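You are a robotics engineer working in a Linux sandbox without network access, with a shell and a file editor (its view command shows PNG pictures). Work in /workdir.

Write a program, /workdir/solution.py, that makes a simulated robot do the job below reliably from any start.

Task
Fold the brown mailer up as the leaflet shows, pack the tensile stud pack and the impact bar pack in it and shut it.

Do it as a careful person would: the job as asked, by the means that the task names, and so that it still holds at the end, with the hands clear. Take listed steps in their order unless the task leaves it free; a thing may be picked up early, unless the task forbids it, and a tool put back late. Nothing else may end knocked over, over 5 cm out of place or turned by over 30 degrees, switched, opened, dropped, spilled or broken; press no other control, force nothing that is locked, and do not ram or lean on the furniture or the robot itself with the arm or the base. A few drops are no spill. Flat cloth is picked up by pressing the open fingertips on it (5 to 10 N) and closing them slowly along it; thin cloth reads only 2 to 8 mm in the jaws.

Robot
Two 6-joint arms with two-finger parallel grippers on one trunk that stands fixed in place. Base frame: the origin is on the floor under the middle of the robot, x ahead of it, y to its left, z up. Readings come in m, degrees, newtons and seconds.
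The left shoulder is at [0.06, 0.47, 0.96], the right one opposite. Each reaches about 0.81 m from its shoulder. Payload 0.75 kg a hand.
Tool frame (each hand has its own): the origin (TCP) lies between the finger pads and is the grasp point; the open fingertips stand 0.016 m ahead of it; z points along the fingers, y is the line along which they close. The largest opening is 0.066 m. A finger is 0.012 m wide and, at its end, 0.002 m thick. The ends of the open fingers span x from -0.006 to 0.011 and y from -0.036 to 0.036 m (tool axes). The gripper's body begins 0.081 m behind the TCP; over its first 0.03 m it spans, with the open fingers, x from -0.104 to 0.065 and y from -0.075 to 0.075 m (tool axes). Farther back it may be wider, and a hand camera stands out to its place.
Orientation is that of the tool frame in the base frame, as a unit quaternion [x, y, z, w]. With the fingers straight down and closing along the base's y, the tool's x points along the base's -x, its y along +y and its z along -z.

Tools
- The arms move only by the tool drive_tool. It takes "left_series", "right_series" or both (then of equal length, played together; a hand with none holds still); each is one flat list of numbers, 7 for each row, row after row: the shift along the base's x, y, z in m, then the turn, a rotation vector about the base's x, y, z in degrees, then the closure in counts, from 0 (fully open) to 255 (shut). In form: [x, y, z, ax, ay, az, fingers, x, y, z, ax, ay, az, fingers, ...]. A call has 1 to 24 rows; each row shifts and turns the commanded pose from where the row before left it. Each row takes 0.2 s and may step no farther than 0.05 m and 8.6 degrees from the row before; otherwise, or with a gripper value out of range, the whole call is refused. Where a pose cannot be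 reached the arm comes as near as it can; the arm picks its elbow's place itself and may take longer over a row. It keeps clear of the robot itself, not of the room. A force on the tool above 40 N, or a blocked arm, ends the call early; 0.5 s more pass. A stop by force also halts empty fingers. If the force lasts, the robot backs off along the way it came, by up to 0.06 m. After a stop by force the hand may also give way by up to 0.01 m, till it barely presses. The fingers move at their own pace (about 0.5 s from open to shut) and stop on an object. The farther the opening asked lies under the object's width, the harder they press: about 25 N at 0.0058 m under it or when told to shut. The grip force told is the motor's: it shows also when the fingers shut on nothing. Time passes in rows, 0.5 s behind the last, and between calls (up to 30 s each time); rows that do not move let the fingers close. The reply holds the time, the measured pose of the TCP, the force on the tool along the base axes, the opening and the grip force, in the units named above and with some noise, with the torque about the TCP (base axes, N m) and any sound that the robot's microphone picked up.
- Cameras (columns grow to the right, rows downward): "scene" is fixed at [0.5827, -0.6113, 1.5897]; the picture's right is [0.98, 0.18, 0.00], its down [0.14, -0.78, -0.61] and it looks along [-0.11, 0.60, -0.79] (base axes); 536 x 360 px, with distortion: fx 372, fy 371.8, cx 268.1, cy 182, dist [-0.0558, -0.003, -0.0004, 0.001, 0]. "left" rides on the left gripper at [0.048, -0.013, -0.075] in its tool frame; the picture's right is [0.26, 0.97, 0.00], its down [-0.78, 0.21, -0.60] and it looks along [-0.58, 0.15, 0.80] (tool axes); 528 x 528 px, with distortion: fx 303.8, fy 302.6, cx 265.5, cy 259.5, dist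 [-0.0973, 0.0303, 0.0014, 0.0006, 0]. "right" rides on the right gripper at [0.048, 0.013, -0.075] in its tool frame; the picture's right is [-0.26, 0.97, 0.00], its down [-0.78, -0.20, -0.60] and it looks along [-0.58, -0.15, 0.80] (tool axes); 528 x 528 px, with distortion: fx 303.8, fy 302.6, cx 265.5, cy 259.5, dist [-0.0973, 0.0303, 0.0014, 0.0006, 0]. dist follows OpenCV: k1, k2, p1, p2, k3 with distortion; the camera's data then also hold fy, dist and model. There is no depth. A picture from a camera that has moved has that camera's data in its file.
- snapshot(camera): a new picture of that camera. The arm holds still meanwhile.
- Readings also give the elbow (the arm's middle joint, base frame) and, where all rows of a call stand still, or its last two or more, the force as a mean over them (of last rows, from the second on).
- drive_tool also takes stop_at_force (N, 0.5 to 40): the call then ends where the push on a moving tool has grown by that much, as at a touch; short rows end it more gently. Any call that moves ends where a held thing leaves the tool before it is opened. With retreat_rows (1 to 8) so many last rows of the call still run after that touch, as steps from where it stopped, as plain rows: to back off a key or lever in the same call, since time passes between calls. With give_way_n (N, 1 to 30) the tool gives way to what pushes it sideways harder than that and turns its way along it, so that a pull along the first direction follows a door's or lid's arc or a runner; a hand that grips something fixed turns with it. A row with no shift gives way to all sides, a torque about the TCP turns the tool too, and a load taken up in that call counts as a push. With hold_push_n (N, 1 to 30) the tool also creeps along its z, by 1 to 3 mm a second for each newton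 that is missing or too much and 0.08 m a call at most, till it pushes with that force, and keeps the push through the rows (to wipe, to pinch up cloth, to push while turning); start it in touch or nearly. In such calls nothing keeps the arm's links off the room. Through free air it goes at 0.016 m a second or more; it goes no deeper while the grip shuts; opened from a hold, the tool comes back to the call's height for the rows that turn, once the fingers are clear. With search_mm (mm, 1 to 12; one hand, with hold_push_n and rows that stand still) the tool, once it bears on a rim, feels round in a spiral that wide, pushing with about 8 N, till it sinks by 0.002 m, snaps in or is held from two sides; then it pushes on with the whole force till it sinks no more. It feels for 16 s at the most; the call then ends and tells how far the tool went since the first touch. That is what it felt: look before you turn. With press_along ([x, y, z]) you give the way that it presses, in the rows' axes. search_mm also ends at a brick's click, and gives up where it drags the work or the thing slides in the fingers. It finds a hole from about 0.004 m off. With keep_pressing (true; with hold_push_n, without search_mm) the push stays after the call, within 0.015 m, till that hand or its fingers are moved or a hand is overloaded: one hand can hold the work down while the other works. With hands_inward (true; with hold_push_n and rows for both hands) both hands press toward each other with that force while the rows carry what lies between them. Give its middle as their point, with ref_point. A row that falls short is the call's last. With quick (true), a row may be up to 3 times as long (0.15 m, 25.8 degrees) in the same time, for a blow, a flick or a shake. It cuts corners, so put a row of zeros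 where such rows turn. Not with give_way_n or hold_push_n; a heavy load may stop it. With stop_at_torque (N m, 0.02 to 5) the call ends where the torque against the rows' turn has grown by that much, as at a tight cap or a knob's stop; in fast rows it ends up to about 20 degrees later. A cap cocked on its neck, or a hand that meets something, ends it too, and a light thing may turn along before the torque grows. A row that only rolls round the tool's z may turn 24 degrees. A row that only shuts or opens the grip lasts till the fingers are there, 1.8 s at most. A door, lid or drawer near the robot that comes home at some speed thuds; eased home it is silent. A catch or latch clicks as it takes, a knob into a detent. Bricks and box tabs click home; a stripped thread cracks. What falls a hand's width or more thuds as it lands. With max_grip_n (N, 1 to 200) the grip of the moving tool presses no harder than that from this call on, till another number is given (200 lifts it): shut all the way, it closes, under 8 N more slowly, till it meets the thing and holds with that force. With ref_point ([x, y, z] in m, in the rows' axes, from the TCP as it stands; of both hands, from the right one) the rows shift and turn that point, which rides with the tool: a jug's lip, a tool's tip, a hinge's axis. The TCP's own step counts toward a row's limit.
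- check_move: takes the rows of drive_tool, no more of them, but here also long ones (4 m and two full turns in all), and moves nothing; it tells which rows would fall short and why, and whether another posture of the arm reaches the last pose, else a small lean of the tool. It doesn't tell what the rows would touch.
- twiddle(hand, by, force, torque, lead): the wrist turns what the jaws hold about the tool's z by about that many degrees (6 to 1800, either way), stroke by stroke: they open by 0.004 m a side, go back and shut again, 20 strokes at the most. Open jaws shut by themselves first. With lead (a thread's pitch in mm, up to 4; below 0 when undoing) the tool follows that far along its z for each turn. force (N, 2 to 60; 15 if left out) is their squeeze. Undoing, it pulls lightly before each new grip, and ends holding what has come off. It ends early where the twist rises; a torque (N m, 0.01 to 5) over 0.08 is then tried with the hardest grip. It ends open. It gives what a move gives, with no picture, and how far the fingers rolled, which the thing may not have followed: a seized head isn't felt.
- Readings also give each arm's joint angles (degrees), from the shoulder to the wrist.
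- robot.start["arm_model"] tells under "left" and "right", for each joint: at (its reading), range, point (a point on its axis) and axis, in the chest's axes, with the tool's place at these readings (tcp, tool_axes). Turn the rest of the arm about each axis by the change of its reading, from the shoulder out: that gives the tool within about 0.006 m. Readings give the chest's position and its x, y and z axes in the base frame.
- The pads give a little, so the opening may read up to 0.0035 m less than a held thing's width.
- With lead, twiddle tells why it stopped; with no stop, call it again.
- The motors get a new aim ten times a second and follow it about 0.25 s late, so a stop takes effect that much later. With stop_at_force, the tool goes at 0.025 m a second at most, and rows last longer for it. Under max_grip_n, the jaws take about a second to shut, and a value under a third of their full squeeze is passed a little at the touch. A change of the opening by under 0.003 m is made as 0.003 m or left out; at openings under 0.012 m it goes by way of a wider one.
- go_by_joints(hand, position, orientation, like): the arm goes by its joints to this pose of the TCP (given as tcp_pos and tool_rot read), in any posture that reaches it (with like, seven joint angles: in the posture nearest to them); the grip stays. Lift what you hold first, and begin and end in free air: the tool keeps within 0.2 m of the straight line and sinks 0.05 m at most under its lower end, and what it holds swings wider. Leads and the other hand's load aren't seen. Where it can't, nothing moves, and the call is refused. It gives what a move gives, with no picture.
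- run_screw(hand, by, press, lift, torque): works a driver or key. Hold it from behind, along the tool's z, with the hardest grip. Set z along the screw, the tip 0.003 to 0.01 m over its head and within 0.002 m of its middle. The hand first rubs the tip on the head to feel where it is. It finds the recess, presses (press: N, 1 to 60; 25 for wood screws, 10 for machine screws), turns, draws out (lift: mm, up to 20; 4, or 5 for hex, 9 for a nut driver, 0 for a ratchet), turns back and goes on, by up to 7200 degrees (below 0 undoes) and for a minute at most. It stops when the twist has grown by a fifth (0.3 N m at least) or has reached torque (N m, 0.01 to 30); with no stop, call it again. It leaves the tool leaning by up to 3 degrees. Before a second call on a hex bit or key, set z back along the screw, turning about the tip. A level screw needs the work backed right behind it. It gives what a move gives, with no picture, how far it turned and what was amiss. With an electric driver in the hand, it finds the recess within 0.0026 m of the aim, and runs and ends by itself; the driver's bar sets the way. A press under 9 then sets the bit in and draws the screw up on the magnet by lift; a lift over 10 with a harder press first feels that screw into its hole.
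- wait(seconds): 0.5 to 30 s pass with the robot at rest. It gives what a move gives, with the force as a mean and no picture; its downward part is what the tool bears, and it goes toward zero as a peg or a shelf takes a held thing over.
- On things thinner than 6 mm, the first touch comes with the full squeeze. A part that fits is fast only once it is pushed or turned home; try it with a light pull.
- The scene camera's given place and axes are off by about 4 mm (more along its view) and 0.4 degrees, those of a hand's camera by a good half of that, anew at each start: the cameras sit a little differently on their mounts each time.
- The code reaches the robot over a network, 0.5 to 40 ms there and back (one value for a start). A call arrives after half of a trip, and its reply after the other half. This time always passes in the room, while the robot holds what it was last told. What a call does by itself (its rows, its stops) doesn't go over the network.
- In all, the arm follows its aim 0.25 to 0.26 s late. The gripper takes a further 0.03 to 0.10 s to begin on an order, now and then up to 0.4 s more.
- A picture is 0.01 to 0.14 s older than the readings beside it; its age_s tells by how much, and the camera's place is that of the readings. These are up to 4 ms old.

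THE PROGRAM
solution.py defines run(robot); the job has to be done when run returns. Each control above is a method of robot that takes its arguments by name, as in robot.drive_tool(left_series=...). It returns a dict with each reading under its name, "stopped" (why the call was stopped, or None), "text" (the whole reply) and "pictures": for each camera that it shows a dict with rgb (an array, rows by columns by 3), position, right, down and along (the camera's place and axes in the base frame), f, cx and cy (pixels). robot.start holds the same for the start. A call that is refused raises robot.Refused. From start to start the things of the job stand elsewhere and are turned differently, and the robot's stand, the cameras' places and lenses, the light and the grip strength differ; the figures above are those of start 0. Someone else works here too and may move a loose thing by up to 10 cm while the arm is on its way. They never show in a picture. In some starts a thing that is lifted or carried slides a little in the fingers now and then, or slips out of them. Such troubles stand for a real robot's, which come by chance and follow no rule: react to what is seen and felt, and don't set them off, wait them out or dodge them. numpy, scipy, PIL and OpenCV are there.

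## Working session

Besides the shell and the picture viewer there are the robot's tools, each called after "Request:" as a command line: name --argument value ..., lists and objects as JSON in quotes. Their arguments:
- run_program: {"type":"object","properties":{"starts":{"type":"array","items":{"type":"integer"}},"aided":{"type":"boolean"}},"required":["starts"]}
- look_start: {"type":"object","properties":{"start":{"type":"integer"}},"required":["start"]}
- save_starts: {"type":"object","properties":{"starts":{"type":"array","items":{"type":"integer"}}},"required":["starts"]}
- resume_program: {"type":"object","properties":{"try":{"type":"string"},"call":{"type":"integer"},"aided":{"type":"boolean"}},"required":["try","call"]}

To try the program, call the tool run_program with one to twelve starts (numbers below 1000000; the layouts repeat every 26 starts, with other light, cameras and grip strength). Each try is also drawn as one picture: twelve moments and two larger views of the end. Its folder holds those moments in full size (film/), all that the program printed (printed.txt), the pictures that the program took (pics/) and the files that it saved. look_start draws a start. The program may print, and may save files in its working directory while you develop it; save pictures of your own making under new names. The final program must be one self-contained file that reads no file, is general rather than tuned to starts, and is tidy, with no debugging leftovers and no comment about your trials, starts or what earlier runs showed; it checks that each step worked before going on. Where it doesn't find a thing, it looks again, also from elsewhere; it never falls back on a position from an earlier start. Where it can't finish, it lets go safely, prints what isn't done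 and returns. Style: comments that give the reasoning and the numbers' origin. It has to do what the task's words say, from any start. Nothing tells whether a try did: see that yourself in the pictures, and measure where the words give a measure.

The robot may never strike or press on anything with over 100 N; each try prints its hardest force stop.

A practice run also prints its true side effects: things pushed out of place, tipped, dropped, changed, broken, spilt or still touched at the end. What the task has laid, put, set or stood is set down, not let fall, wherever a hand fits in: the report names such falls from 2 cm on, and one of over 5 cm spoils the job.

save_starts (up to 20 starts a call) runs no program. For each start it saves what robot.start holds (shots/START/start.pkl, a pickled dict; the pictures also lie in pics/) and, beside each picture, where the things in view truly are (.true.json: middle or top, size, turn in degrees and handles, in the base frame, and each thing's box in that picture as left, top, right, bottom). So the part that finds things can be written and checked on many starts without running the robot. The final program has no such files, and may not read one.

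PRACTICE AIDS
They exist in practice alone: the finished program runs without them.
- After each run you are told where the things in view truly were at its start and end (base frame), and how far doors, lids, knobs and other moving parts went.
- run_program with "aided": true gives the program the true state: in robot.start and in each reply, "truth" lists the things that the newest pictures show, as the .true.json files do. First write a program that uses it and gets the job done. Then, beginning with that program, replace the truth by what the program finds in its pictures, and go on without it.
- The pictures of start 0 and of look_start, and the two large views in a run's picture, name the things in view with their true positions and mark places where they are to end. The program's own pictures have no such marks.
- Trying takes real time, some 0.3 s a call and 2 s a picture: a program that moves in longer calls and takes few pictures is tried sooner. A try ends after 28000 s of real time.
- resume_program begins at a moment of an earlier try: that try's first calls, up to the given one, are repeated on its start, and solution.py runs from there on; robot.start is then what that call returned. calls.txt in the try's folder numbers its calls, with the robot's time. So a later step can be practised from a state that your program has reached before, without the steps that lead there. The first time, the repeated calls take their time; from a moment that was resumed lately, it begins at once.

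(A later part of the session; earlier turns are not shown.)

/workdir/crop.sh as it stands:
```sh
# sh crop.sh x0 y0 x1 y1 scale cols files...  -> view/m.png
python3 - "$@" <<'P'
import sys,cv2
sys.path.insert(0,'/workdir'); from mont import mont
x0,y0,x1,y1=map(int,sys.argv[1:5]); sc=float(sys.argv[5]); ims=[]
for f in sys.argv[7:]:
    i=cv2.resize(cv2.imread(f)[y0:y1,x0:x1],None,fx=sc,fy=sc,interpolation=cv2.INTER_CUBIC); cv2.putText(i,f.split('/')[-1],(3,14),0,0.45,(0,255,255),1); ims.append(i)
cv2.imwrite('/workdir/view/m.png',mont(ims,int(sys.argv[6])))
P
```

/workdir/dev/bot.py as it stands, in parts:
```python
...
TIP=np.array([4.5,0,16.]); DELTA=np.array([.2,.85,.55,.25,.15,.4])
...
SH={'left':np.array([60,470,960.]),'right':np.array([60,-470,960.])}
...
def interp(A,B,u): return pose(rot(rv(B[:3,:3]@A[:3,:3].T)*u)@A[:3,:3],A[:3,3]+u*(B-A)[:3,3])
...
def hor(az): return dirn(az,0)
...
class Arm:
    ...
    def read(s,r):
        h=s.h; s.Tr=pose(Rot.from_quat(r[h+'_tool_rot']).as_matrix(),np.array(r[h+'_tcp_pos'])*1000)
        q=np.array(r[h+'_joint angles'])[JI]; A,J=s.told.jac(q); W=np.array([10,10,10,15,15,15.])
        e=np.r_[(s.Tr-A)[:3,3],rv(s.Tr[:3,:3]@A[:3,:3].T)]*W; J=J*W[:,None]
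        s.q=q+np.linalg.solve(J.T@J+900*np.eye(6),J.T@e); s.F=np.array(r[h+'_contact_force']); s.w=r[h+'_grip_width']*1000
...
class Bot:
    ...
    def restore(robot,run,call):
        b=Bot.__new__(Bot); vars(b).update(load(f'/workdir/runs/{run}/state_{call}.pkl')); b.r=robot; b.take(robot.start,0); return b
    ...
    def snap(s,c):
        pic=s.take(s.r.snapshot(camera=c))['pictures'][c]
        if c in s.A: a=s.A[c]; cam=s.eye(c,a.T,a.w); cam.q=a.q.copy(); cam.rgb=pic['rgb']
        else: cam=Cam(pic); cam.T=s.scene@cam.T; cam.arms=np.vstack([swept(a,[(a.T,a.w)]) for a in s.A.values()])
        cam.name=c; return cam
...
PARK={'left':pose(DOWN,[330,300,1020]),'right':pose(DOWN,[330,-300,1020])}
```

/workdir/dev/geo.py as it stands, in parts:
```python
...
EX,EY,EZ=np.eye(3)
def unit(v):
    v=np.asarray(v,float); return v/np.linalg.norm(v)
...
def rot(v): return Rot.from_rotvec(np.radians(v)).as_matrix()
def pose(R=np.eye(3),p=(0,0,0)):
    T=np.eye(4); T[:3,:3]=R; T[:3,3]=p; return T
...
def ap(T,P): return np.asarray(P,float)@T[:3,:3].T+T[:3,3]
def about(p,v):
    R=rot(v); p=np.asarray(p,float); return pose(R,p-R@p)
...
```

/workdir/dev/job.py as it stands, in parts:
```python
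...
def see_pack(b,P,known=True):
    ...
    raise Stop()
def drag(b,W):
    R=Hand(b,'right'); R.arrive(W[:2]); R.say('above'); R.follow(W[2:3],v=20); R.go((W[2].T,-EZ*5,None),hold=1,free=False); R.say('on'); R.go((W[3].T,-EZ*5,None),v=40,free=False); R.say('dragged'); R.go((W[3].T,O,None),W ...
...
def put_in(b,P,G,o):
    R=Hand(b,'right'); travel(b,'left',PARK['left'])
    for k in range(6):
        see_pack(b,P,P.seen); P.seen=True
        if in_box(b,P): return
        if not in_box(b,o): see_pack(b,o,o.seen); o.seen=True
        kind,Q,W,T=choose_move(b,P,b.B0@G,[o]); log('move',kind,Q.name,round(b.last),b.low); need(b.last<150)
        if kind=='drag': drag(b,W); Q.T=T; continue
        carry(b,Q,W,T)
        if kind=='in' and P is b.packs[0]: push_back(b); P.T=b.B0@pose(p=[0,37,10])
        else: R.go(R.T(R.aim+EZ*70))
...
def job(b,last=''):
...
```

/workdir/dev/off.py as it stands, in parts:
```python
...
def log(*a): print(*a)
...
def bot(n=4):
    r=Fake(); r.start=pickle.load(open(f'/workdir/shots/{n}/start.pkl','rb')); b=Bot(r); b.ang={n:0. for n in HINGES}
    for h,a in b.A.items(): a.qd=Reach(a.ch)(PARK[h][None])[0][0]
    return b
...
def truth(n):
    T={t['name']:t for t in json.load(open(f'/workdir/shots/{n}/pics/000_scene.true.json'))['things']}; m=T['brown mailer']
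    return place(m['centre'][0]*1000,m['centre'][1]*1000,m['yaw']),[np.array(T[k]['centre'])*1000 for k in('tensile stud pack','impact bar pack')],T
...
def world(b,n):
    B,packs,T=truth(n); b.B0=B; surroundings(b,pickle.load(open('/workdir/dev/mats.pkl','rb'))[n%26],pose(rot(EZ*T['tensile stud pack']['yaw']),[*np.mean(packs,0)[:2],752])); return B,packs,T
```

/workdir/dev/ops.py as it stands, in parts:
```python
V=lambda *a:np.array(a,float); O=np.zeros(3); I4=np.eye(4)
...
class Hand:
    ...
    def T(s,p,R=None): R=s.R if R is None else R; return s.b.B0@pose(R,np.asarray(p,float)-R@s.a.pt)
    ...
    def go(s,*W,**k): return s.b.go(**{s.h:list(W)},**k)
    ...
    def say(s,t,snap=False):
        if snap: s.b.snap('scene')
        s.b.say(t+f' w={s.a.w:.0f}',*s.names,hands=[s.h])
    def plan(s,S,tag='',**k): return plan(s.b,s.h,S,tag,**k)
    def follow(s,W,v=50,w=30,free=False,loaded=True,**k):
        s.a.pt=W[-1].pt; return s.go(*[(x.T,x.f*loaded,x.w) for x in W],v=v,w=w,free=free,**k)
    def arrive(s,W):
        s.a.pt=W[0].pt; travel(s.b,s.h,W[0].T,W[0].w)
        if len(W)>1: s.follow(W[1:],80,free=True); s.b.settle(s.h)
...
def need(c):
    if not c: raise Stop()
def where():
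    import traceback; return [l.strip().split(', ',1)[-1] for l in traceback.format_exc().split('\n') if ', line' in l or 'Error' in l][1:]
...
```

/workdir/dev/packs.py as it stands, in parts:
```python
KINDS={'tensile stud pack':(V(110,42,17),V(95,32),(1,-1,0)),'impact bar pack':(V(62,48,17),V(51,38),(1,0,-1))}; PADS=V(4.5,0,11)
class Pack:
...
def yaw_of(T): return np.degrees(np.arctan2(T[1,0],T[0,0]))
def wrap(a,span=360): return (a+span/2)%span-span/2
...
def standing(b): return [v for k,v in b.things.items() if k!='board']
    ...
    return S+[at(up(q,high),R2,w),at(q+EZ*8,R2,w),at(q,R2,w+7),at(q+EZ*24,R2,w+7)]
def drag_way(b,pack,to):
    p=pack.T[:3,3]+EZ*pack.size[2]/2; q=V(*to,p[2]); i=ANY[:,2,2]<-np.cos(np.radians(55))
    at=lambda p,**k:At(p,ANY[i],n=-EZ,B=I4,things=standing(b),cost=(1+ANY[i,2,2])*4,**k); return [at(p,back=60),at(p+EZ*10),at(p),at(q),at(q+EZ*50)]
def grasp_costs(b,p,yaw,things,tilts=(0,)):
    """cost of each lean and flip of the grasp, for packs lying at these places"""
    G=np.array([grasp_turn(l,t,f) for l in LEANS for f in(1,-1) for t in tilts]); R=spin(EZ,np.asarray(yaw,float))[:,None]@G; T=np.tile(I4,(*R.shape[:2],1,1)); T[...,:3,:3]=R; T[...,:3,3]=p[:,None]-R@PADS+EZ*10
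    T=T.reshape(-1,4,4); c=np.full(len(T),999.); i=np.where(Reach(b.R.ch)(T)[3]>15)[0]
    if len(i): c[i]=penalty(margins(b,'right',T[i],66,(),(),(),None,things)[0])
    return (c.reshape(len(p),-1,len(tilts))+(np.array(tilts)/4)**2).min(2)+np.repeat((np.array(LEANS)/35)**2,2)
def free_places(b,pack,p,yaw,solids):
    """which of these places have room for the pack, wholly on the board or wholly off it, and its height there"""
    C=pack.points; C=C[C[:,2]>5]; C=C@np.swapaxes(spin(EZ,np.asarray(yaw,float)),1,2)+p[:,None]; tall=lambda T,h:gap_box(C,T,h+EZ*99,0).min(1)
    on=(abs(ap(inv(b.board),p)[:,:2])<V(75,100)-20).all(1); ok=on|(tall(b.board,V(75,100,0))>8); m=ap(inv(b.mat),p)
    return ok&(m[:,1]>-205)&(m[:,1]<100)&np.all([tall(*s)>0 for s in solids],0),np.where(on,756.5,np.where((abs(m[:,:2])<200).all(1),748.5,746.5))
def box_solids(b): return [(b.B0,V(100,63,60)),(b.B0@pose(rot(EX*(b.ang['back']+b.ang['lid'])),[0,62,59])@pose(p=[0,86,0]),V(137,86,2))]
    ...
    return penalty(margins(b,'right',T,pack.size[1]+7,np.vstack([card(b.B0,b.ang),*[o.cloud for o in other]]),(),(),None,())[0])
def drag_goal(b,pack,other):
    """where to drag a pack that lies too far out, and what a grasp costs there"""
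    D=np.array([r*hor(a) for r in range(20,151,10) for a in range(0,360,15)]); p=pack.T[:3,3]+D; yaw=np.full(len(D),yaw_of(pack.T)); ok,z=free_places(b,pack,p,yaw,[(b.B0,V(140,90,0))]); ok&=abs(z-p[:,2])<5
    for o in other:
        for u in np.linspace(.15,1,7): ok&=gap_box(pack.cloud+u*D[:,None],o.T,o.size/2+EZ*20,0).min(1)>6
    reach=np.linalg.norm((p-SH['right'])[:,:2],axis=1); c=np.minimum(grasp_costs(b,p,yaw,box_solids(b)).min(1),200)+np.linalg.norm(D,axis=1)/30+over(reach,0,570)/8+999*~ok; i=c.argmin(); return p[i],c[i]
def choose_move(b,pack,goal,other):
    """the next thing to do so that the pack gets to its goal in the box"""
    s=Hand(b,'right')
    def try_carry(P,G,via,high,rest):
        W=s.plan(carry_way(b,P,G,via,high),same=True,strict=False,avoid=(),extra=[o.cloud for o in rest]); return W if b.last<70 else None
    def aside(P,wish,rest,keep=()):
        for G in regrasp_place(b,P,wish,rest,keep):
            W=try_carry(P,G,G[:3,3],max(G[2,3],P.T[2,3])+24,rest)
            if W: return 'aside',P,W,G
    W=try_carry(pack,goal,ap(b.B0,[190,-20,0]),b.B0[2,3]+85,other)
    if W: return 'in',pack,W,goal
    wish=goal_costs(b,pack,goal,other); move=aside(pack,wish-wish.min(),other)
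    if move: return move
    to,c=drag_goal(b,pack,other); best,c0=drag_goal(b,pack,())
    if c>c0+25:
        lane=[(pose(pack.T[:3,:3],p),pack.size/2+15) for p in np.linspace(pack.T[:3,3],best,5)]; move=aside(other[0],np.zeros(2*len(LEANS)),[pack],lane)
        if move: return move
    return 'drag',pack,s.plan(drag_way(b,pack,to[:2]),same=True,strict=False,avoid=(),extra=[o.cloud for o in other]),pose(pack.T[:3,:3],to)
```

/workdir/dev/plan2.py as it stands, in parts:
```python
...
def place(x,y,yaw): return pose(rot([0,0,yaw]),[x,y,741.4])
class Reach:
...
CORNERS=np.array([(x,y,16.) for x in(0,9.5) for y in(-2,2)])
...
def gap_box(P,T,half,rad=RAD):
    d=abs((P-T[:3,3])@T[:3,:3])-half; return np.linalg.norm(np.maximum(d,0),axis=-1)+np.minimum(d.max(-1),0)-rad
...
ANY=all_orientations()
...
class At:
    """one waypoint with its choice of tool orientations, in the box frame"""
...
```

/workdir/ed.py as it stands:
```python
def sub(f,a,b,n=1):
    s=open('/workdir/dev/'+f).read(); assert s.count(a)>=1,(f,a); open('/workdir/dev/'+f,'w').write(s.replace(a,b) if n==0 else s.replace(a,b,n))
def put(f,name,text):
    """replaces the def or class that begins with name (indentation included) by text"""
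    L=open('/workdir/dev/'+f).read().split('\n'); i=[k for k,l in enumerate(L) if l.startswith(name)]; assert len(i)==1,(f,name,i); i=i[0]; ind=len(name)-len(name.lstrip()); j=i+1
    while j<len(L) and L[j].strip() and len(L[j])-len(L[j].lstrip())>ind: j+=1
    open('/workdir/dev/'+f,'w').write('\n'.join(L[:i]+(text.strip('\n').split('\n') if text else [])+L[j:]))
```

```bash
cd /workdir; cat runs/088_start25/log.txt | cut -c1-220 | head -40; ls runs/088_start25/pics | head -50; cat dev/e55.py dev/e50.py; cat b.sh
```

```text
  see imp 0 0.61 [640. -70. 756.] 135.0 0 err [-0.5  2.4  0.4] 0.8 in box [143. 250.  15.] 40
drag [array([ 606., -116.,  817.]), array([632., -76., 792.]), array([632., -76., 782.]), array([ 567., -188.,  782.]), array([ 567., -188.,  832.])] [[-0.04 -0.89  0.45]
 [-0.64  0.37  0.67]
 [-0.77 -0.26 -0.59]] [  28.   61.   58.   67.   24. -101.] [  19.   45.   95.  103.   30. -148.] [ 574.48 -180.21  756.45]
661 above w=0 r tip [140.8 251.8  38.7] err [0.1 0.6 0.8] P [-1.2  2.1  1.9] raw 0 16 box [ 0.  1. -0.] -85.0 0
664 on w=0 r tip [140.2 252.1  26.2] err [-0.6  0.9 -1.7] P [ 2.4 -4.1 -4.3] raw 1 7 box [ 0.  1. -0.] -85.0 0
667 drag w=0 r tip [152.5 244.8  26.2] err [ 1.1  1.1 -1.7] P [-0.2 -0.  -3.4] raw 1 12 box [ 0.  1. -0.] -85.0 0
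[0.64, -0.07, 0.756]
669 drag w=0 r tip [175.7 224.8  13.8] err [  3.   -4.  -14.1] P [-0.1  0.1  2.6] raw 1 15 box [ 0.  1. -0.] -85.0 0
[0.64, -0.07, 0.756]
671 drag w=0 r tip [207.5 202.4  15.6] err [  2.8  -4.1 -12.3] P [-5.   9.2 -2.9] raw 1 14 box [ 0.  1. -0.] -85.0 0
[0.64, -0.07, 0.756]
673 drag w=0 r tip [249.6 172.2  16.5] err [  2.2  -4.5 -11.4] P [-2.3  4.9 -1.7] raw 1 13 box [ 0.  1. -0.] -85.0 0
[0.64, -0.07, 0.756]
711_right.json
711_right.png
714_right.json
714_right.png
720_scene.json
720_scene.png
723_scene.json
723_scene.png
724_right.json
724_right.png
726_scene.json
726_scene.png
728_scene.json
728_scene.png
730_scene.json
730_scene.png
732_scene.json
732_scene.png
733_right.json
733_right.png
def main(robot):
    b=Bot.restore(robot,'086_start25',652); T,I=b.packs; see_pack(b,I); kind,Q,W,G=choose_move(b,I,b.B0@pose(rot(EZ*90),[30,-19,10]),[T]); log(kind,[w.T[:3,3].round() for w in W],W[2].R.round(2),W[2].q.round(),W[3].q.round(),G[:3,3])
    R=Hand(b,'right'); R.arrive(W[:2]); R.say('above',True); R.follow(W[2:3],v=20); R.go((W[2].T,-EZ*5,None),hold=1,free=False); R.say('on',True); b.snap('right')
    for u in(.1,.3,.6,1): R.go((interp(W[2].T,W[3].T,u),-EZ*5,None),v=40,free=False); R.say('drag',True); log(b.truth[I.name]['centre'])
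    b.snap('right')
def main(robot):
    b=begin(robot); job(b)
cd /workdir/dev; cat geo.py bot.py plan2.py ops.py see.py look.py packs.py stage.py job.py $1.py > /workdir/solution.py
```

```bash
cd /workdir; P=runs/088_start25/pics; sh crop.sh 0 0 528 528 1 3 $P/714_right.png $P/724_right.png $P/733_right.png; cp view/m.png view/m1.png; sh crop.sh 180 60 480 300 2.5 2 $P/720_scene.png $P/723_scene.png $P/728_scene.png $P/732_scene.png
```

```text
(no output)
```

View /workdir/view/m1.png

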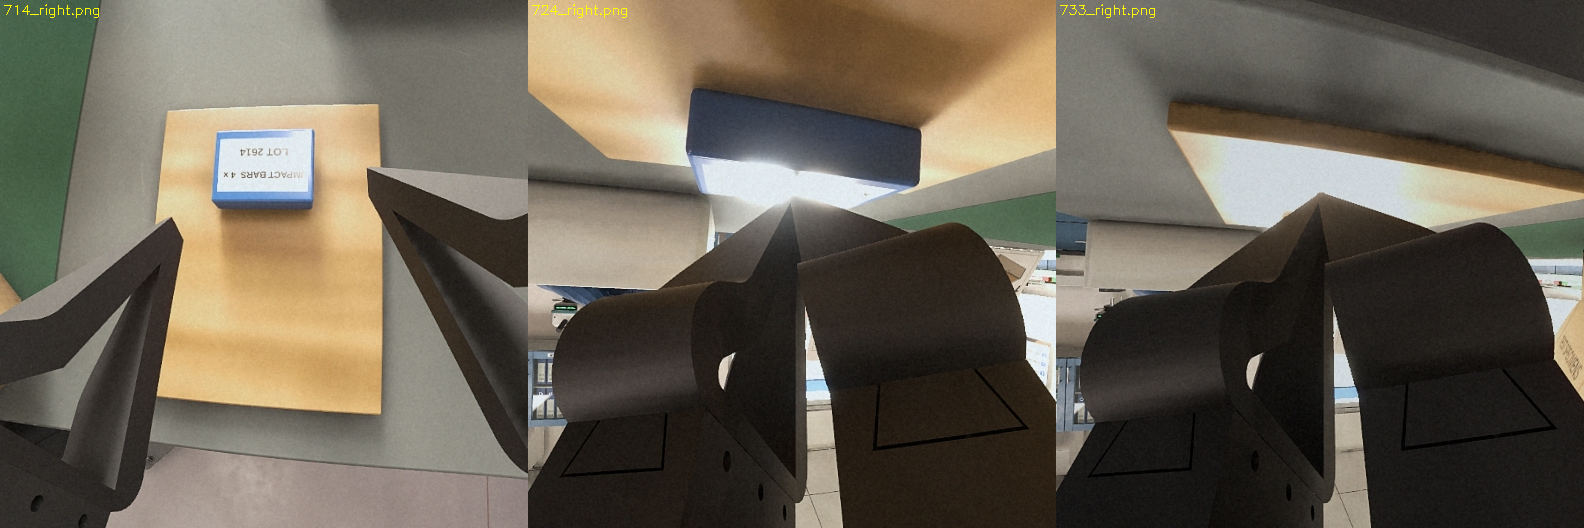

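View /workdir/view/m.png

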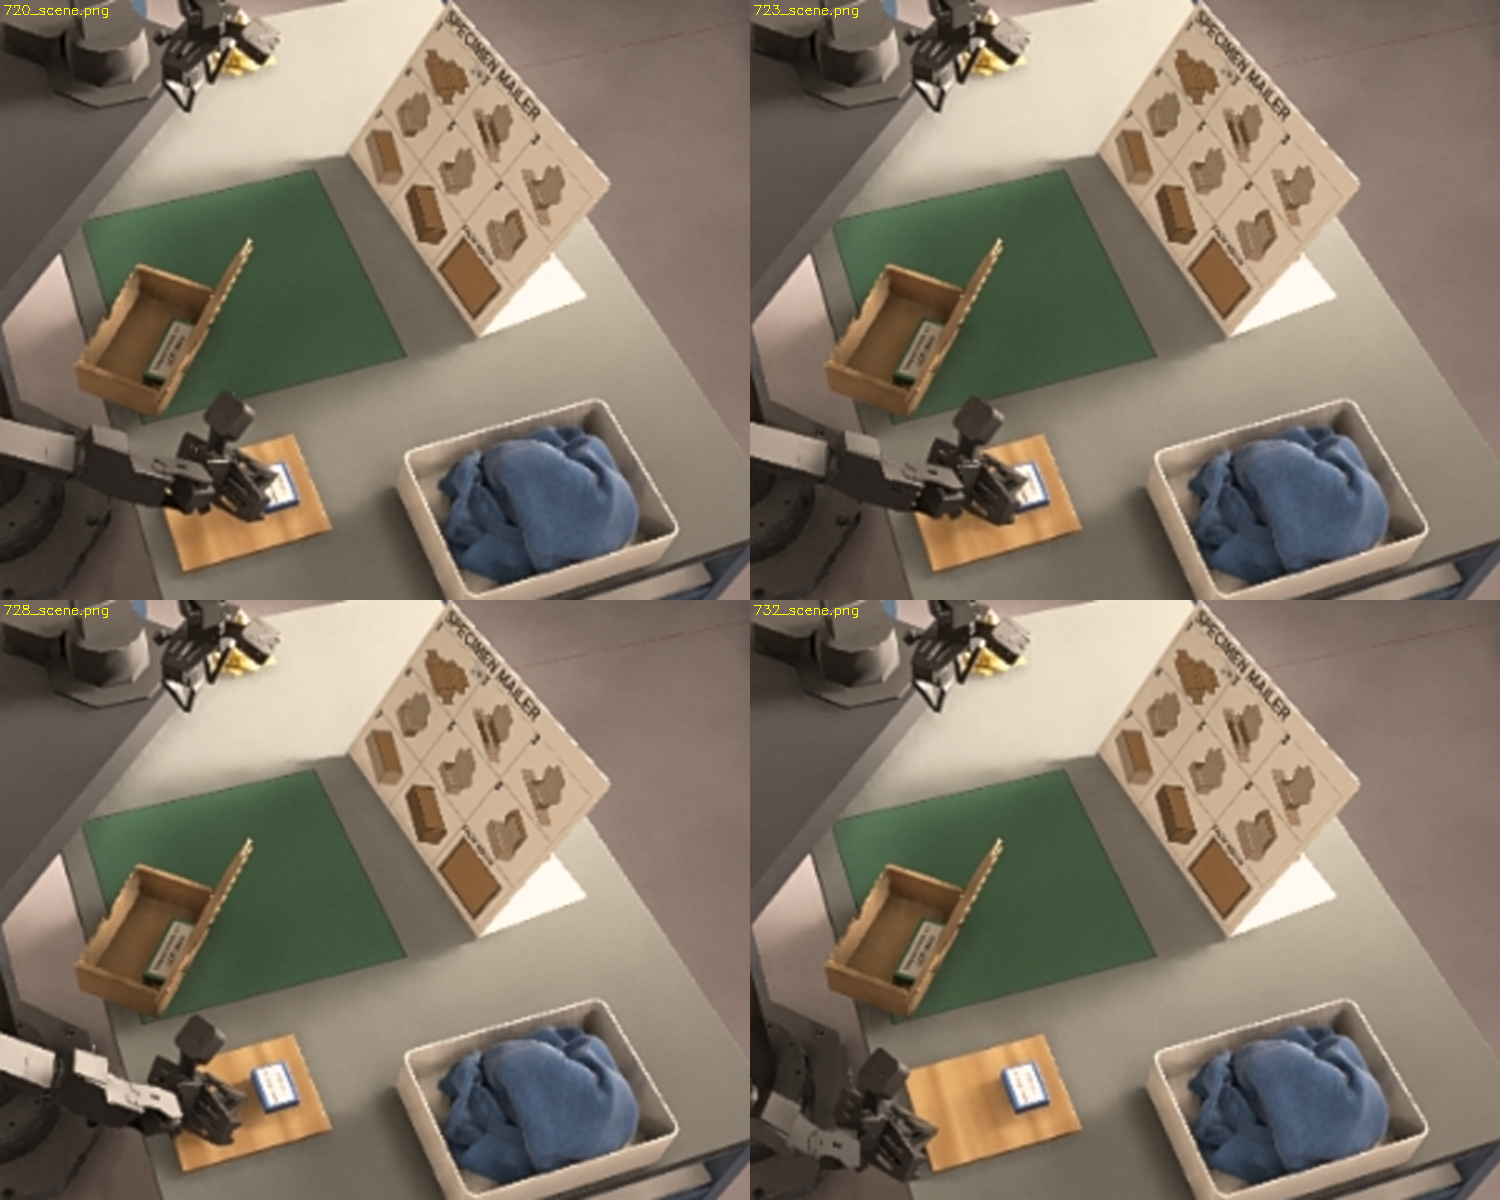

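```bash
cd /workdir; cat > dev/e55.py <<'E'
def main(robot):
    b=Bot.restore(robot,'086_start25',652); T,I=b.packs; see_pack(b,I); kind,Q,W,G=choose_move(b,I,b.B0@pose(rot(EZ*90),[30,-19,10]),[T]); log(kind,[w.T[:3,3].round() for w in W],W[2].R.round(2),W[2].q.round(),W[3].q.round(),G[:3,3])
    R=Hand(b,'right'); R.arrive(W[:2]); R.say('above'); R.follow(W[2:3],v=20); R.go((W[2].T,-EZ*12,None),hold=1,free=False); R.say('on')
    for u in(.1,.2,.3,.6,1): R.go((interp(W[2].T,W[3].T,u),-EZ*12,None),v=40,free=False); R.say('drag',True); log(b.truth[I.name]['centre'],b.truth[I.name]['yaw'])
    b.snap('right')
E
sh b.sh e55; cat > /tmp/p1.py <<'E'
exec(open('/workdir/dev/off.py').read())
for n in range(26):
    t=truth(n); out=[]
    for k in KINDS:
        p=np.array(t[k]['centre'])*1000; d=p-SH['right']; out.append(f"{k[:3]} {p[:2].round()} r {np.hypot(*d[:2]):.0f} rel {wrap(t[k]['yaw']-np.degrees(np.arctan2(d[1],d[0])),180):.0f}")
    print(n,*out,sep='  |  ')
E
cat dev/off.py; python3 /tmp/p1.py
```

```text
# offline helper: b = Bot on a saved start without a robot
import sys,pickle,json,os,time,numpy as np
os.makedirs('/tmp/dry',exist_ok=True); os.chdir('/tmp/dry')
for f in('geo','bot','plan2','ops','see','look','packs','stage','job'): exec(open(f'/workdir/dev/{f}.py').read())
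def log(*a): print(*a)
class Fake: pass
def bot(n=4):
    r=Fake(); r.start=pickle.load(open(f'/workdir/shots/{n}/start.pkl','rb')); b=Bot(r); b.ang={n:0. for n in HINGES}
    for h,a in b.A.items(): a.qd=Reach(a.ch)(PARK[h][None])[0][0]
    return b
def show(W):
    for w in W:
        z=-w.R[:,2]; print('   ',w.p.round(),'lean',round(np.degrees(np.arccos(z[2]))),'az',round(np.degrees(np.arctan2(z[1],z[0]))),'camx',w.R[:,0].round(1),'q',w.q.round(),w.low)
def truth(n):
    T={t['name']:t for t in json.load(open(f'/workdir/shots/{n}/pics/000_scene.true.json'))['things']}; m=T['brown mailer']
    return place(m['centre'][0]*1000,m['centre'][1]*1000,m['yaw']),[np.array(T[k]['centre'])*1000 for k in('tensile stud pack','impact bar pack')],T
def cost(b,h,S,**k): plan(b,h,S,'',avoid=(),strict=False,**k); return round(b.last)
def world(b,n):
    B,packs,T=truth(n); b.B0=B; surroundings(b,pickle.load(open('/workdir/dev/mats.pkl','rb'))[n%26],pose(rot(EZ*T['tensile stud pack']['yaw']),[*np.mean(packs,0)[:2],752])); return B,packs,TTraceback (most recent call last):
  File "/tmp/p1.py", line 5, in <module>
    p=np.array(t[k]['centre'])*1000; d=p-SH['right']; out.append(f"{k[:3]} {p[:2].round()} r {np.hypot(*d[:2]):.0f} rel {wrap(t[k]['yaw']-np.degrees(np.arctan2(d[1],d[0])),180):.0f}")
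               ~^^^
TypeError: tuple indices must be integers or slices, not str
```

Request:
resume_program --try "086_start25" --call 652 --aided true

```text
start 25: the program ran to its end; ended at 1344 s after 25 calls; force stops 0; side effects: sp board is still touched; picture: runs/089_start25/film.png
truly, at the start (base frame, m): brown mailer middle [0.38, 0.102, 0.741], turned -56.0 degrees; tensile stud pack middle [0.572, -0.138, 0.756], turned 135.0 degrees; brown mailer inside top [0.383, 0.104, 0.743], turned -56.0 degrees; impact bar pack middle [0.64, -0.07, 0.756], turned 135.0 degrees; brown mailer left front ear middle [0.237, 0.154, 0.741], turned to -0.0 degrees (shut 90.0, open 0.0); brown mailer front wall middle [0.304, 0.051, 0.741], turned to 0.0 degrees (shut 90.0, open 0.0); brown mailer left outer wall middle [0.309, 0.208, 0.741], turned to 0.0 degrees (shut 90.0, open 0.0); brown mailer left wall top middle [0.29, 0.236, 0.741], turned to 0.0 degrees (shut 90.0, open 0.0); brown mailer left inner wall middle [0.272, 0.262, 0.741], turned to 0.0 degrees (shut 90.0, open 0.0); brown mailer left back ear middle [0.386, 0.254, 0.741], turned to 0.0 degrees (shut 90.0, open 0.0); brown mailer right front ear middle [0.373, -0.05, 0.741], turned to -0.0 degrees (shut 90.0, open 0.0); brown mailer back wall middle [0.456, 0.153, 0.741], turned to -0.0 degrees (shut 90.0, open 0.0); brown mailer right outer wall middle [0.451, -0.004, 0.741], turned to 0.0 degrees (shut 90.0, open 0.0); brown mailer right wall top middle [0.469, -0.032, 0.741], turned to 0.0 degrees (shut 90.0, open 0.0); brown mailer right back ear middle [0.522, 0.051, 0.741], turned to 0.0 degrees (shut 90.0, open 0.0); brown mailer left lid wing middle [0.47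, 0.294, 0.741], turned to 0.0 degrees (shut 90.0, open 0.0)
truly, at the end (base frame, m): brown mailer middle [0.378, 0.051, 0.741], turned -85.0 degrees; tensile stud pack middle [0.41, 0.059, 0.751], turned 97.0 degrees; brown mailer inside top [0.382, 0.052, 0.743], turned -85.0 degrees; impact bar pack middle [0.64, -0.07, 0.756], turned 135.0 degrees; dispatch board middle [0.606, -0.104, 0.744], turned 135.0 degrees; brown mailer right lid wing middle [0.471, -0.05, 0.857], turned to -0.0 degrees (shut 90.0, open 0.0); brown mailer right outer wall middle [0.386, -0.047, 0.771], turned to 89.6 degrees (shut 90.0, open 0.0); brown mailer right wall top middle [0.385, -0.044, 0.801], turned to 80.5 degrees (shut 90.0, open 0.0); brown mailer left lid wing middle [0.453, 0.167, 0.857], turned to 1.2 degrees (shut 90.0, open 0.0); brown mailer left wall top middle [0.37, 0.146, 0.801], turned to 80.9 degrees (shut 90.0, open 0.0); brown mailer back wall middle [0.439, 0.056, 0.771], turned to 89.2 degrees (shut 90.0, open 0.0); brown mailer lid middle [0.462, 0.058, 0.856], turned to -21.2 degrees (shut 90.0, open 0.0); brown mailer left outer wall middle [0.37, 0.15, 0.771], turned to 89.6 degrees (shut 90.0, open 0.0); brown mailer left inner wall middle [0.37, 0.142, 0.773], turned to 98.3 degrees (shut 90.0, open 0.0); brown mailer tuck flap middle [0.494, 0.061, 0.936], turned to 0.2 degrees (shut 90.0, open 0.0); brown mailer front wall middle [0.316, 0.046, 0.771], turned to 89.3 degrees (shut 90.0, open 0.0)
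truly, parts that move: brown mailer left front ear turns from 90 (shut) to 0 (open) degrees: -0 at the start, -0 to -0 on the way, -0 at the end; brown mailer front wall turns from 90 (shut) to 0 (open) degrees: 0 at the start, 0 to 89.3 on the way, 89.3 at the end; brown mailer left outer wall turns from 90 (shut) to 0 (open) degrees: 0 at the start, 0 to 89.6 on the way, 89.6 at the end; brown mailer left wall top turns from 90 (shut) to 0 (open) degrees: 0 at the start, 0 to 80.9 on the way, 80.9 at the end; brown mailer left inner wall turns from 90 (shut) to 0 (open) degrees: 0 at the start, 0 to 98.3 on the way, 98.3 at the end; brown mailer left back ear turns from 90 (shut) to 0 (open) degrees: 0 at the start, 0 to 0 on the way, 0 at the end; brown mailer right front ear turns from 90 (shut) to 0 (open) degrees: -0 at the start, -0 to -0 on the way, -0 at the end; brown mailer back wall turns from 90 (shut) to 0 (open) degrees: -0 at the start, -0 to 89.2 on the way, 89.2 at the end
```

```bash
cd /workdir; cat runs/089_start25/log.txt | cut -c1-220 | head -40; sed -i 's/t=truth(n)/t=truth(n)[2]/' /tmp/p1.py; python3 /tmp/p1.py
```

```text
  see imp 0 0.60 [640. -70. 756.] 135.0 0 err [0.  2.4 0.5] 0.8 in box [143. 250.  15.] 40
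  see imp 1 0.59 [640. -70. 756.] 135.0 0 err [-0.2  2.7  0.5] 1.1 in box [143. 250.  15.] 40
drag [array([ 606., -118.,  817.]), array([633., -78., 792.]), array([633., -78., 782.]), array([ 568., -190.,  782.]), array([ 568., -190.,  832.])] [[-0.04 -0.89  0.45]
 [-0.64  0.37  0.67]
 [-0.77 -0.26 -0.59]] [  28.   61.   58.   67.   24. -102.] [  19.   45.   95.  103.   30. -148.] [ 575.   -182.58  756.  ]
664 above w=0 r tip [142.8 251.8  38.3] err [-0.4  0.3  0.9] P [ 0.4 -0.8 -2. ] raw 1 14 box [ 0.  1. -0.] -85.0 0
666 on w=0 r tip [145.3 254.1  26.5] err [ 2.1  2.6 -1. ] P [-0.8  0.6 -7.7] raw 0 15 box [ 0.  1. -0.] -85.0 0
668 drag w=0 r tip [156.7 246.2  26.1] err [ 2.8  2.1 -1.4] P [-3.7  5.5 -9.1] raw 0 10 box [ 0.  1. -0.] -85.0 0
[0.64, -0.07, 0.756] 135.0
670 drag w=0 r tip [170.2 231.1  11.1] err [  5.7  -5.5 -16.4] P [-4.5  7.3 -4.2] raw 1 5 box [ 0.  1. -0.] -85.0 0
[0.64, -0.07, 0.756] 135.0
672 drag w=0 r tip [179.8 223.6   9. ] err [  4.6  -5.6 -18.4] P [-3.9  6.7 -3.5] raw 1 10 box [ 0.  1. -0.] -85.0 0
[0.64, -0.07, 0.756] 135.0
674 drag w=0 r tip [212.2 200.3   9. ] err [  5.   -6.5 -18.4] P [-2.2  4.  -3.7] raw 2 8 box [ 0.  1. -0.] -85.0 0
[0.64, -0.07, 0.756] 135.0
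676 drag w=0 r tip [253.7 168.3   9. ] err [  3.9  -8.8 -18.5] P [-1.6  3.8 -2.9] raw 1 8 box [ 0.  1. -0.] -85.0 0
[0.64, -0.07, 0.756] 135.0
0  |  ten [ 628. -234.] r 615 rel -30  |  imp [ 639. -139.] r 667 rel -37
1  |  ten [ 538. -149.] r 576 rel -64  |  imp [586. -66.] r 663 rel -68
2  |  ten [ 540. -181.] r 560 rel -73  |  imp [ 604. -110.] r 652 rel -75
3  |  ten [524. -91.] r 599 rel -84  |  imp [591. -23.] r 694 rel -85
4  |  ten [ 647. -148.] r 670 rel -46  |  imp [ 620. -240.] r 605 rel -39
5  |  ten [616. -78.] r 680 rel 48  |  imp [521. -67.] r 612 rel 42
6  |  ten [ 665. -106.] r 706 rel 26  |  imp [584. -54.] r 669 rel 19
7  |  ten [ 596. -137.] r 631 rel -18  |  imp [573. -44.] r 667 rel -26
8  |  ten [ 583. -206.] r 586 rel 62  |  imp [ 679. -208.] r 672 rel 66
9  |  ten [ 682. -182.] r 685 rel -49  |  imp [ 644. -270.] r 617 rel -43
10  |  ten [ 594. -153.] r 621 rel 34  |  imp [ 681. -193.] r 680 rel 41
11  |  ten [649. -82.] r 705 rel 78  |  imp [ 559. -116.] r 612 rel 76
12  |  ten [ 641. -170.] r 654 rel 46  |  imp [ 549. -141.] r 589 rel 39
13  |  ten [ 502. -128.] r 559 rel -12  |  imp [ 544. -214.] r 548 rel -2
14  |  ten [612. -82.] r 675 rel -5  |  imp [ 661. -165.] r 674 rel 3
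15  |  ten [ 546. -194.] r 559 rel 40  |  imp [ 636. -227.] r 625 rel 47
16  |  ten [482. -89.] r 569 rel -87  |  imp [550. -20.] r 665 rel -88
17  |  ten [ 645. -115.] r 684 rel 22  |  imp [569. -56.] r 656 rel 13
18  |  ten [561. -71.] r 640 rel 14  |  imp [484. -13.] r 623 rel 6
19  |  ten [ 626. -254.] r 606 rel -8  |  imp [ 604. -160.] r 626 rel -17
20  |  ten [ 526. -177.] r 550 rel -75  |  imp [ 591. -106.] r 644 rel -77
21  |  ten [ 674. -163.] r 686 rel 11  |  imp [615. -87.] r 674 rel 3
22  |  ten [ 683. -151.] r 700 rel 75  |  imp [ 589. -170.] r 608 rel 72
23  |  ten [ 580. -146.] r 613 rel 31  |  imp [ 666. -189.] r 668 rel 38
24  |  ten [555.  28.] r 702 rel -71  |  imp [512. -58.] r 612 rel -68
25  |  ten [ 572. -138.] r 610 rel -78  |  imp [640. -70.] r 705 rel -80
```

```bash
cd /workdir; cat > /tmp/p2.py <<'E'
exec(open('/workdir/dev/off.py').read())
b=bot(25); world(b,25); b.B0=place(378,51,-85); b.ang.update({n:90. for n in HINGES if n[:4] not in('lid','tuck','wing')}); b.ang['lid']=-20
az=32
print('rel',*range(-90,91,15))
for r in range(560,741,20):
    rel=np.arange(-90,91,15); p=np.tile(SH['right']*[1,1,0]+r*hor(az)+EZ*756.5,(len(rel),1)); c=grasp_costs(b,p,az+rel,box_solids(b),(-8,-4,0,4,8)).min(1); print(r,c.round())
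E
python3 /tmp/p2.py; grep -n "tensile" -A14 runs/086_start25/log.txt | cut -c1-200 | head -50
```

```text
rel -90 -75 -60 -45 -30 -15 0 15 30 45 60 75 90
560 [0. 0. 0. 0. 0. 0. 0. 0. 0. 0. 0. 0. 0.]
580 [1. 1. 0. 0. 0. 0. 0. 0. 0. 0. 0. 1. 1.]
600 [5. 4. 1. 0. 0. 0. 0. 0. 0. 0. 1. 3. 5.]
620 [999.  11.   5.   2.   0.   0.   0.   0.   0.   1.   3.   9. 999.]
640 [999. 999.  15.   5.   1.   1.   1.   1.   1.   2.   7. 999. 999.]
660 [999. 999. 160.  11.   2.   1.   1.   1.   2.   5.  19. 999. 999.]
680 [999. 999. 999.  29.   6.   2.   2.   2.   4.  11. 999. 999. 999.]
700 [999. 999. 999. 263.  12.   5.   5.   5.   8. 126. 999. 999. 999.]
720 [999. 999. 999. 999. 125.  11.  11.  11. 119. 999. 999. 999. 999.]
740 [999. 999. 999. 999. 999. 125. 123. 125. 999. 999. 999. 999. 999.]
219:MARK tensile call 596 t 1233
220:===== tensile 0
221-  see ten 1 0.53 [ 572. -138.  756.] 135.0 0 err [ 2.3 -0.7  0.5] 0.7 in box [205. 178.  15.] 40
222-  see imp 1 0.83 [640. -70. 756.] 135.0 0 err [ 0.5 -2.1  0.5] 0.2 in box [143. 251.  15.] 40
223:move drag tensile stud pack 1 {}
224-615 dragged w=0 r tip [218.  152.1  23. ] err [ 0.2  1.4 -1.1] P [-0.7  1.  -5.7] raw 2 13 box [-0. -0. -0.] -85.0 0
225-  see ten 0 0.57 [ 548. -153.  756.] 135.0 0 err [-0.7  0.9  0.5] 0.3 in box [218. 153.  15.] 40
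226-  see imp 0 0.60 [640. -70. 756.] 135.0 0 err [-1.5  1.1  0.4] 0.7 in box [143. 251.  15.] 40
227-  see imp 1 0.50 [640. -70. 756.] 135.0 0 err [-0.3  2.2  0.5] 0.9 in box [143. 251.  15.] 40
228:move in tensile stud pack 40 {'reach': 17, 'limit': 7, 'finger': 4, 'body': 1}
229-  held 0.87 89 66 [ 3.1 -1.4 -5. ] [ 1.6 -0.1  0.3]
230-635 grip w=43 r tip [218.7 153.4  17.7] err [0.7 0.7 2.1] P [ 0.3 -1.3 -1.4] raw 2 10 box [-0. -0. -0.] -85.0 0
231-  held 0.81 76 43 [2.  0.4 0.1] [-1.6  6.5 -1.1]
232-641 over w=43 r tip [-0.2 -4.7 18.8] err [-0.2  0.3  1.3] P [-0.5  0.4  0. ] raw 1 7 box [-0. -0. -0.] -85.0 0
233-  held 0.79 74 43 [2.  0.4 0.1] [-2.2  6.7 -1. ]
234-643 down w=42 r tip [-0.8 -5.3 11. ] err [-0.8 -0.3  1.5] P [ 0.7 -0.5 -1.5] raw 2 8 box [-0. -0. -0.] -85.0 0
235-plan push right 12 {'finger': 4, 'body': 9}
236-  see ten 0 0.76 [410.  59. 751.] 97.0 0 err [0.8 0.5 0.3] -0.7 in box [-5. 33. 10.] 2
237:DONE tensile {'fearL': 90, 'front': 89, 'outerL': 90, 'topL': 81, 'innerL': 98, 'bearL': 90, 'fearR': 90, 'back': 89, 'outerR': 90, 'topR': 80, 'bearR': 90, 'lid': -21, 'innerR': 99}
238-MARK impact call 652 t 1315
239-===== impact 0
240-  see imp 0 0.57 [640. -70. 756.] 135.0 0 err [-0.   2.4  0.5] 0.7 in box [143. 250.  15.] 40
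241-move drag impact bar pack 15 {'limit': 6}
242-664 dragged w=0 r tip [252.5 173.7  16.7] err [  2.7  -3.3 -10.8] P [-4.   7.7 -4.6] raw 1 12 box [ 0.  1. -0.] -85.0 0
243-  see imp 0 0.00 [640. -70. 756.] 135.0 0 err [ -80.  -139.6    0.5] -3.0 in box [143. 250.  15.] 40
244-move drag impact bar pack 15 {'limit': 6}
245-675 dragged w=0 r tip [254.1 173.5  14.4] err [  4.4  -3.5 -13. ] P [-3.9  7.5  0.6] raw 1 13 box [ 0.  1. -0.] -85.0 0
246-  see imp 0 0.00 [640. -70. 756.] 135.0 0 err [ -80.  -139.6    0.5] -3.0 in box [143. 250.  15.] 40
247-move drag impact bar pack 15 {'limit': 6}
248-687 dragged w=0 r tip [251.8 171.8  13.9] err [  2.1  -5.3 -13.5] P [ 0.7 -0.5  5.9] raw 1 13 box [ 0.  1. -0.] -85.0 0
249-  see imp 0 0.00 [640. -70. 756.] 135.0 0 err [ -75.5 -139.6    0.5] 8.0 in box [143. 250.  15.] 40
250-move drag impact bar pack 15 {'limit': 6}
251-698 dragged w=0 r tip [251.4 171.4  15.1] err [  1.6  -5.6 -12.4] P [-2.6  5.9 -2.1] raw 1 13 box [ 0.  1. -0.] -85.0 0
```

```bash
cd /workdir; cat > /tmp/e.py <<'E'
exec(open('/workdir/ed.py').read())
put('dev/packs.py','def drag_way(','''def overhang(R,n,depth):
    """how far shut fingers, their lowest corner depth under an edge, reach along -n from their tip at the height of that edge"""
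    C=R@(CORNERS-TIP).T; D=R@np.array([(u,v,-1) for u in(-.42,.27) for v in(-.39,.39)]).T; low=C[:,2].min(1); rise=low[:,None]+depth-C[:,2]
    return np.where(rise>0,-np.maximum(-1e9,np.minimum(n@C,n@C+(n@D)*rise/np.maximum(D[:,2],.15))),-99).max(1),low
class Nudge:
    """a push on one side of a pack near a corner; it turns the pack about a point beyond its middle"""
    def __init__(s,pack,k,side,end,angle):
        s.pack=pack; s.angle=angle; p=pack.T[:3,3]; s.n=pack.T[:3,k]*side; u=pack.T[:3,1-k]*end; arm=pack.size[1-k]/2-11; radius=.27*np.hypot(*pack.size[:2])
        s.point=p+u*arm+s.n*pack.size[k]/2+EZ*pack.size[2]/2; s.centre=p-u*radius**2/arm; s.axis=np.cross(s.n,u)
    def X(s,share=1.): return about(s.centre,s.axis*s.angle*share)
    @property
    def result(s): return s.X()@s.pack.T
    def way(s,b):
        R=ANY[ANY[:,2,2]<-np.cos(np.radians(55))]
        def at(share,gap=0,up=0):
            X=s.X(share); n=X[:3,:3]@s.n; depth=np.interp(R[:,:,2]@n,(.4,.8),(10,5)); out,low=overhang(R,n,depth[:,None] if 0 else depth)
            return At(ap(X,s.point)+np.outer(out+gap,n)+np.outer(up-depth-low,EZ),R,B=I4,things=standing(b),cost=(1+R[:,2,2])*3,f=b.B0[:3,:3].T@(-2*EZ-1.5*n)*(gap==0))
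        return [at(0,1,55),at(0,4,16),at(0,4),*[at(u) for u in(0,.25,.5,.75,1)],at(1,3,16),at(1,1,55)]
''')
sub('dev/packs.py',"rise=low[:,None]+depth-C[:,2]","rise=(low+depth)[:,None]-C[:,2]")
sub('dev/packs.py',"-np.maximum(-1e9,np.minimum(n@C,n@C+(n@D)*rise/np.maximum(D[:,2],.15)))","-np.minimum(n@C,n@C+(n@D)*rise/np.maximum(D[:,2],.15))")
sub('dev/packs.py',"depth[:,None] if 0 else depth","depth")
put('dev/packs.py','def drag_goal(','''def beyond_reach(T):
    """by how much a pack lies too far out to be grasped; the hand reaches farthest where it can lean along the pack"""
    d=(T[:3,3]-SH['right'])*[1,1,0]; return np.linalg.norm(d)+120*(unit(d)@T[:3,1])**2-728
def best_nudge(b,pack,other):
    options=[]; best=None
    for N in(Nudge(pack,k,side,end,a) for k in(0,1) for side in(1,-1) for end in(1,-1) for a in(25,40,55,70)):
        T=N.result; ok,z=free_places(b,pack,T[None,:3,3],[yaw_of(T)],[(b.B0,V(110,70,0))]); bump=max([0]+[-gap_box(ap(N.X(u),pack.cloud),*o.solid,0).min() for o in other for u in(.5,1)])
        if beyond_reach(T)<beyond_reach(pack.T)-8: options.append((max(beyond_reach(T),-60)+N.angle/5+2*bump+100*(not ok[0] or abs(z[0]-T[2,3])>5),N))
    for c,N in sorted(options,key=lambda o:o[0]):
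        if best and c>best[0]: break
        W=plan(b,'right',N.way(b),same=True,strict=False,avoid=(),extra=[o.cloud for o in other])
        if not best or c+b.last/3<best[0]: best=(c+b.last/3,N,W,b.last,b.low)
    need(best); b.last,b.low=best[3:]; return best[1:3]
''')
s=open('dev/packs.py').read(); i=s.index("    to,c=drag_goal(b,pack,other); best"); s=s[:i]+"    N,W=best_nudge(b,pack,other); return 'nudge',pack,W,N.result\n"; open('dev/packs.py','w').write(s)
put('dev/job.py','def drag(','''def nudge(b,W):
    R=Hand(b,'right'); R.arrive(W[:2]); R.say('above'); R.follow(W[2:4],v=20); R.say('on'); R.follow(W[4:-2],v=30); R.say('nudged'); R.follow(W[-2:],v=60)
''')
sub('dev/job.py',"if kind=='drag': drag(b,W)","if kind=='nudge': nudge(b,W)")
E
python3 /tmp/e.py; cat > /tmp/p3.py <<'E'
exec(open('/workdir/dev/off.py').read())
for n in map(int,sys.argv[1:]):
    b=bot(n); B,ps,TT=world(b,n); b.B0=place(378,51,-85); b.ang.update({n:90. for n in HINGES if n[:4] not in('lid','tuck','wing')}); b.ang['lid']=-20; b.L.qd=Reach(b.L.ch)(PARK['left'][None])[0][0]
    P=[Pack(k,pose(rot(EZ*TT[k]['yaw']),p)) for k,p in zip(KINDS,ps)]; out=[]; t0=time.time()
    for Q,G,o in((P[0],pose(p=[0,-5,10]),P[1]),(P[1],pose(rot(EZ*90),[30,-19,10]),P[0])):
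        for k in range(5):
            e=beyond_reach(Q.T)
            try: kind,M,W,T=choose_move(b,Q,b.B0@G,[o])
            except Stop: out.append('STOP'); break
            out.append(f'{Q.name[:3]} {kind} {round(b.last)} {b.low} ex {e:.0f}'+(f' -> {beyond_reach(T):.0f} turn {wrap(yaw_of(T)-yaw_of(M.T)):.0f} d {np.linalg.norm((T-M.T)[:3,3]):.0f}' if kind=='nudge' else '')); M.T=T
            if kind=='in': break
        Q.T=b.B0@pose(p=[0,35,10])
    print(n,round(time.time()-t0),*out,sep='\n    ',flush=True)
E
export OMP_NUM_THREADS=1; (python3 /tmp/p3.py 25 3 11 24 5 8 > /tmp/o1 2>&1 & python3 /tmp/p3.py 22 16 9 1 2 6 > /tmp/o2 2>&1; wait); cat /tmp/o1 /tmp/o2
```

```text
Traceback (most recent call last):
  File "/tmp/p3.py", line 7, in <module>
    e=beyond_reach(Q.T)
      ^^^^^^^^^^^^
NameError: name 'beyond_reach' is not defined
Traceback (most recent call last):
  File "/tmp/p3.py", line 7, in <module>
    e=beyond_reach(Q.T)
      ^^^^^^^^^^^^
NameError: name 'beyond_reach' is not definedTraceback (most recent call last):
  File "/tmp/e.py", line 2, in <module>
    put('dev/packs.py','def drag_way(','''def overhang(R,n,depth):
    ~~~^^^^^^^^^^^^^^^^^^^^^^^^^^^^^^^^^^^^^^^^^^^^^^^^^^^^^^^^^^^
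        """how far shut fingers, their lowest corner depth under an edge, reach along -n from their tip at the height of that edge"""
        ^^^^^^^^^^^^^^^^^^^^^^^^^^^^^^^^^^^^^^^^^^^^^^^^^^^^^^^^^^^^^^^^^^^^^^^^^^^^^^^^^^^^^^^^^^^^^^^^^^^^^^^^^^^^^^^^^^^^^^^^^^^^^
    ...<15 lines>...
            return [at(0,1,55),at(0,4,16),at(0,4),*[at(u) for u in(0,.25,.5,.75,1)],at(1,3,16),at(1,1,55)]
            ^^^^^^^^^^^^^^^^^^^^^^^^^^^^^^^^^^^^^^^^^^^^^^^^^^^^^^^^^^^^^^^^^^^^^^^^^^^^^^^^^^^^^^^^^^^^^^
    ''')
    ^^^^
  File "<string>", line 5, in put
FileNotFoundError: [Errno 2] No such file or directory: '/workdir/dev/dev/packs.py'
```

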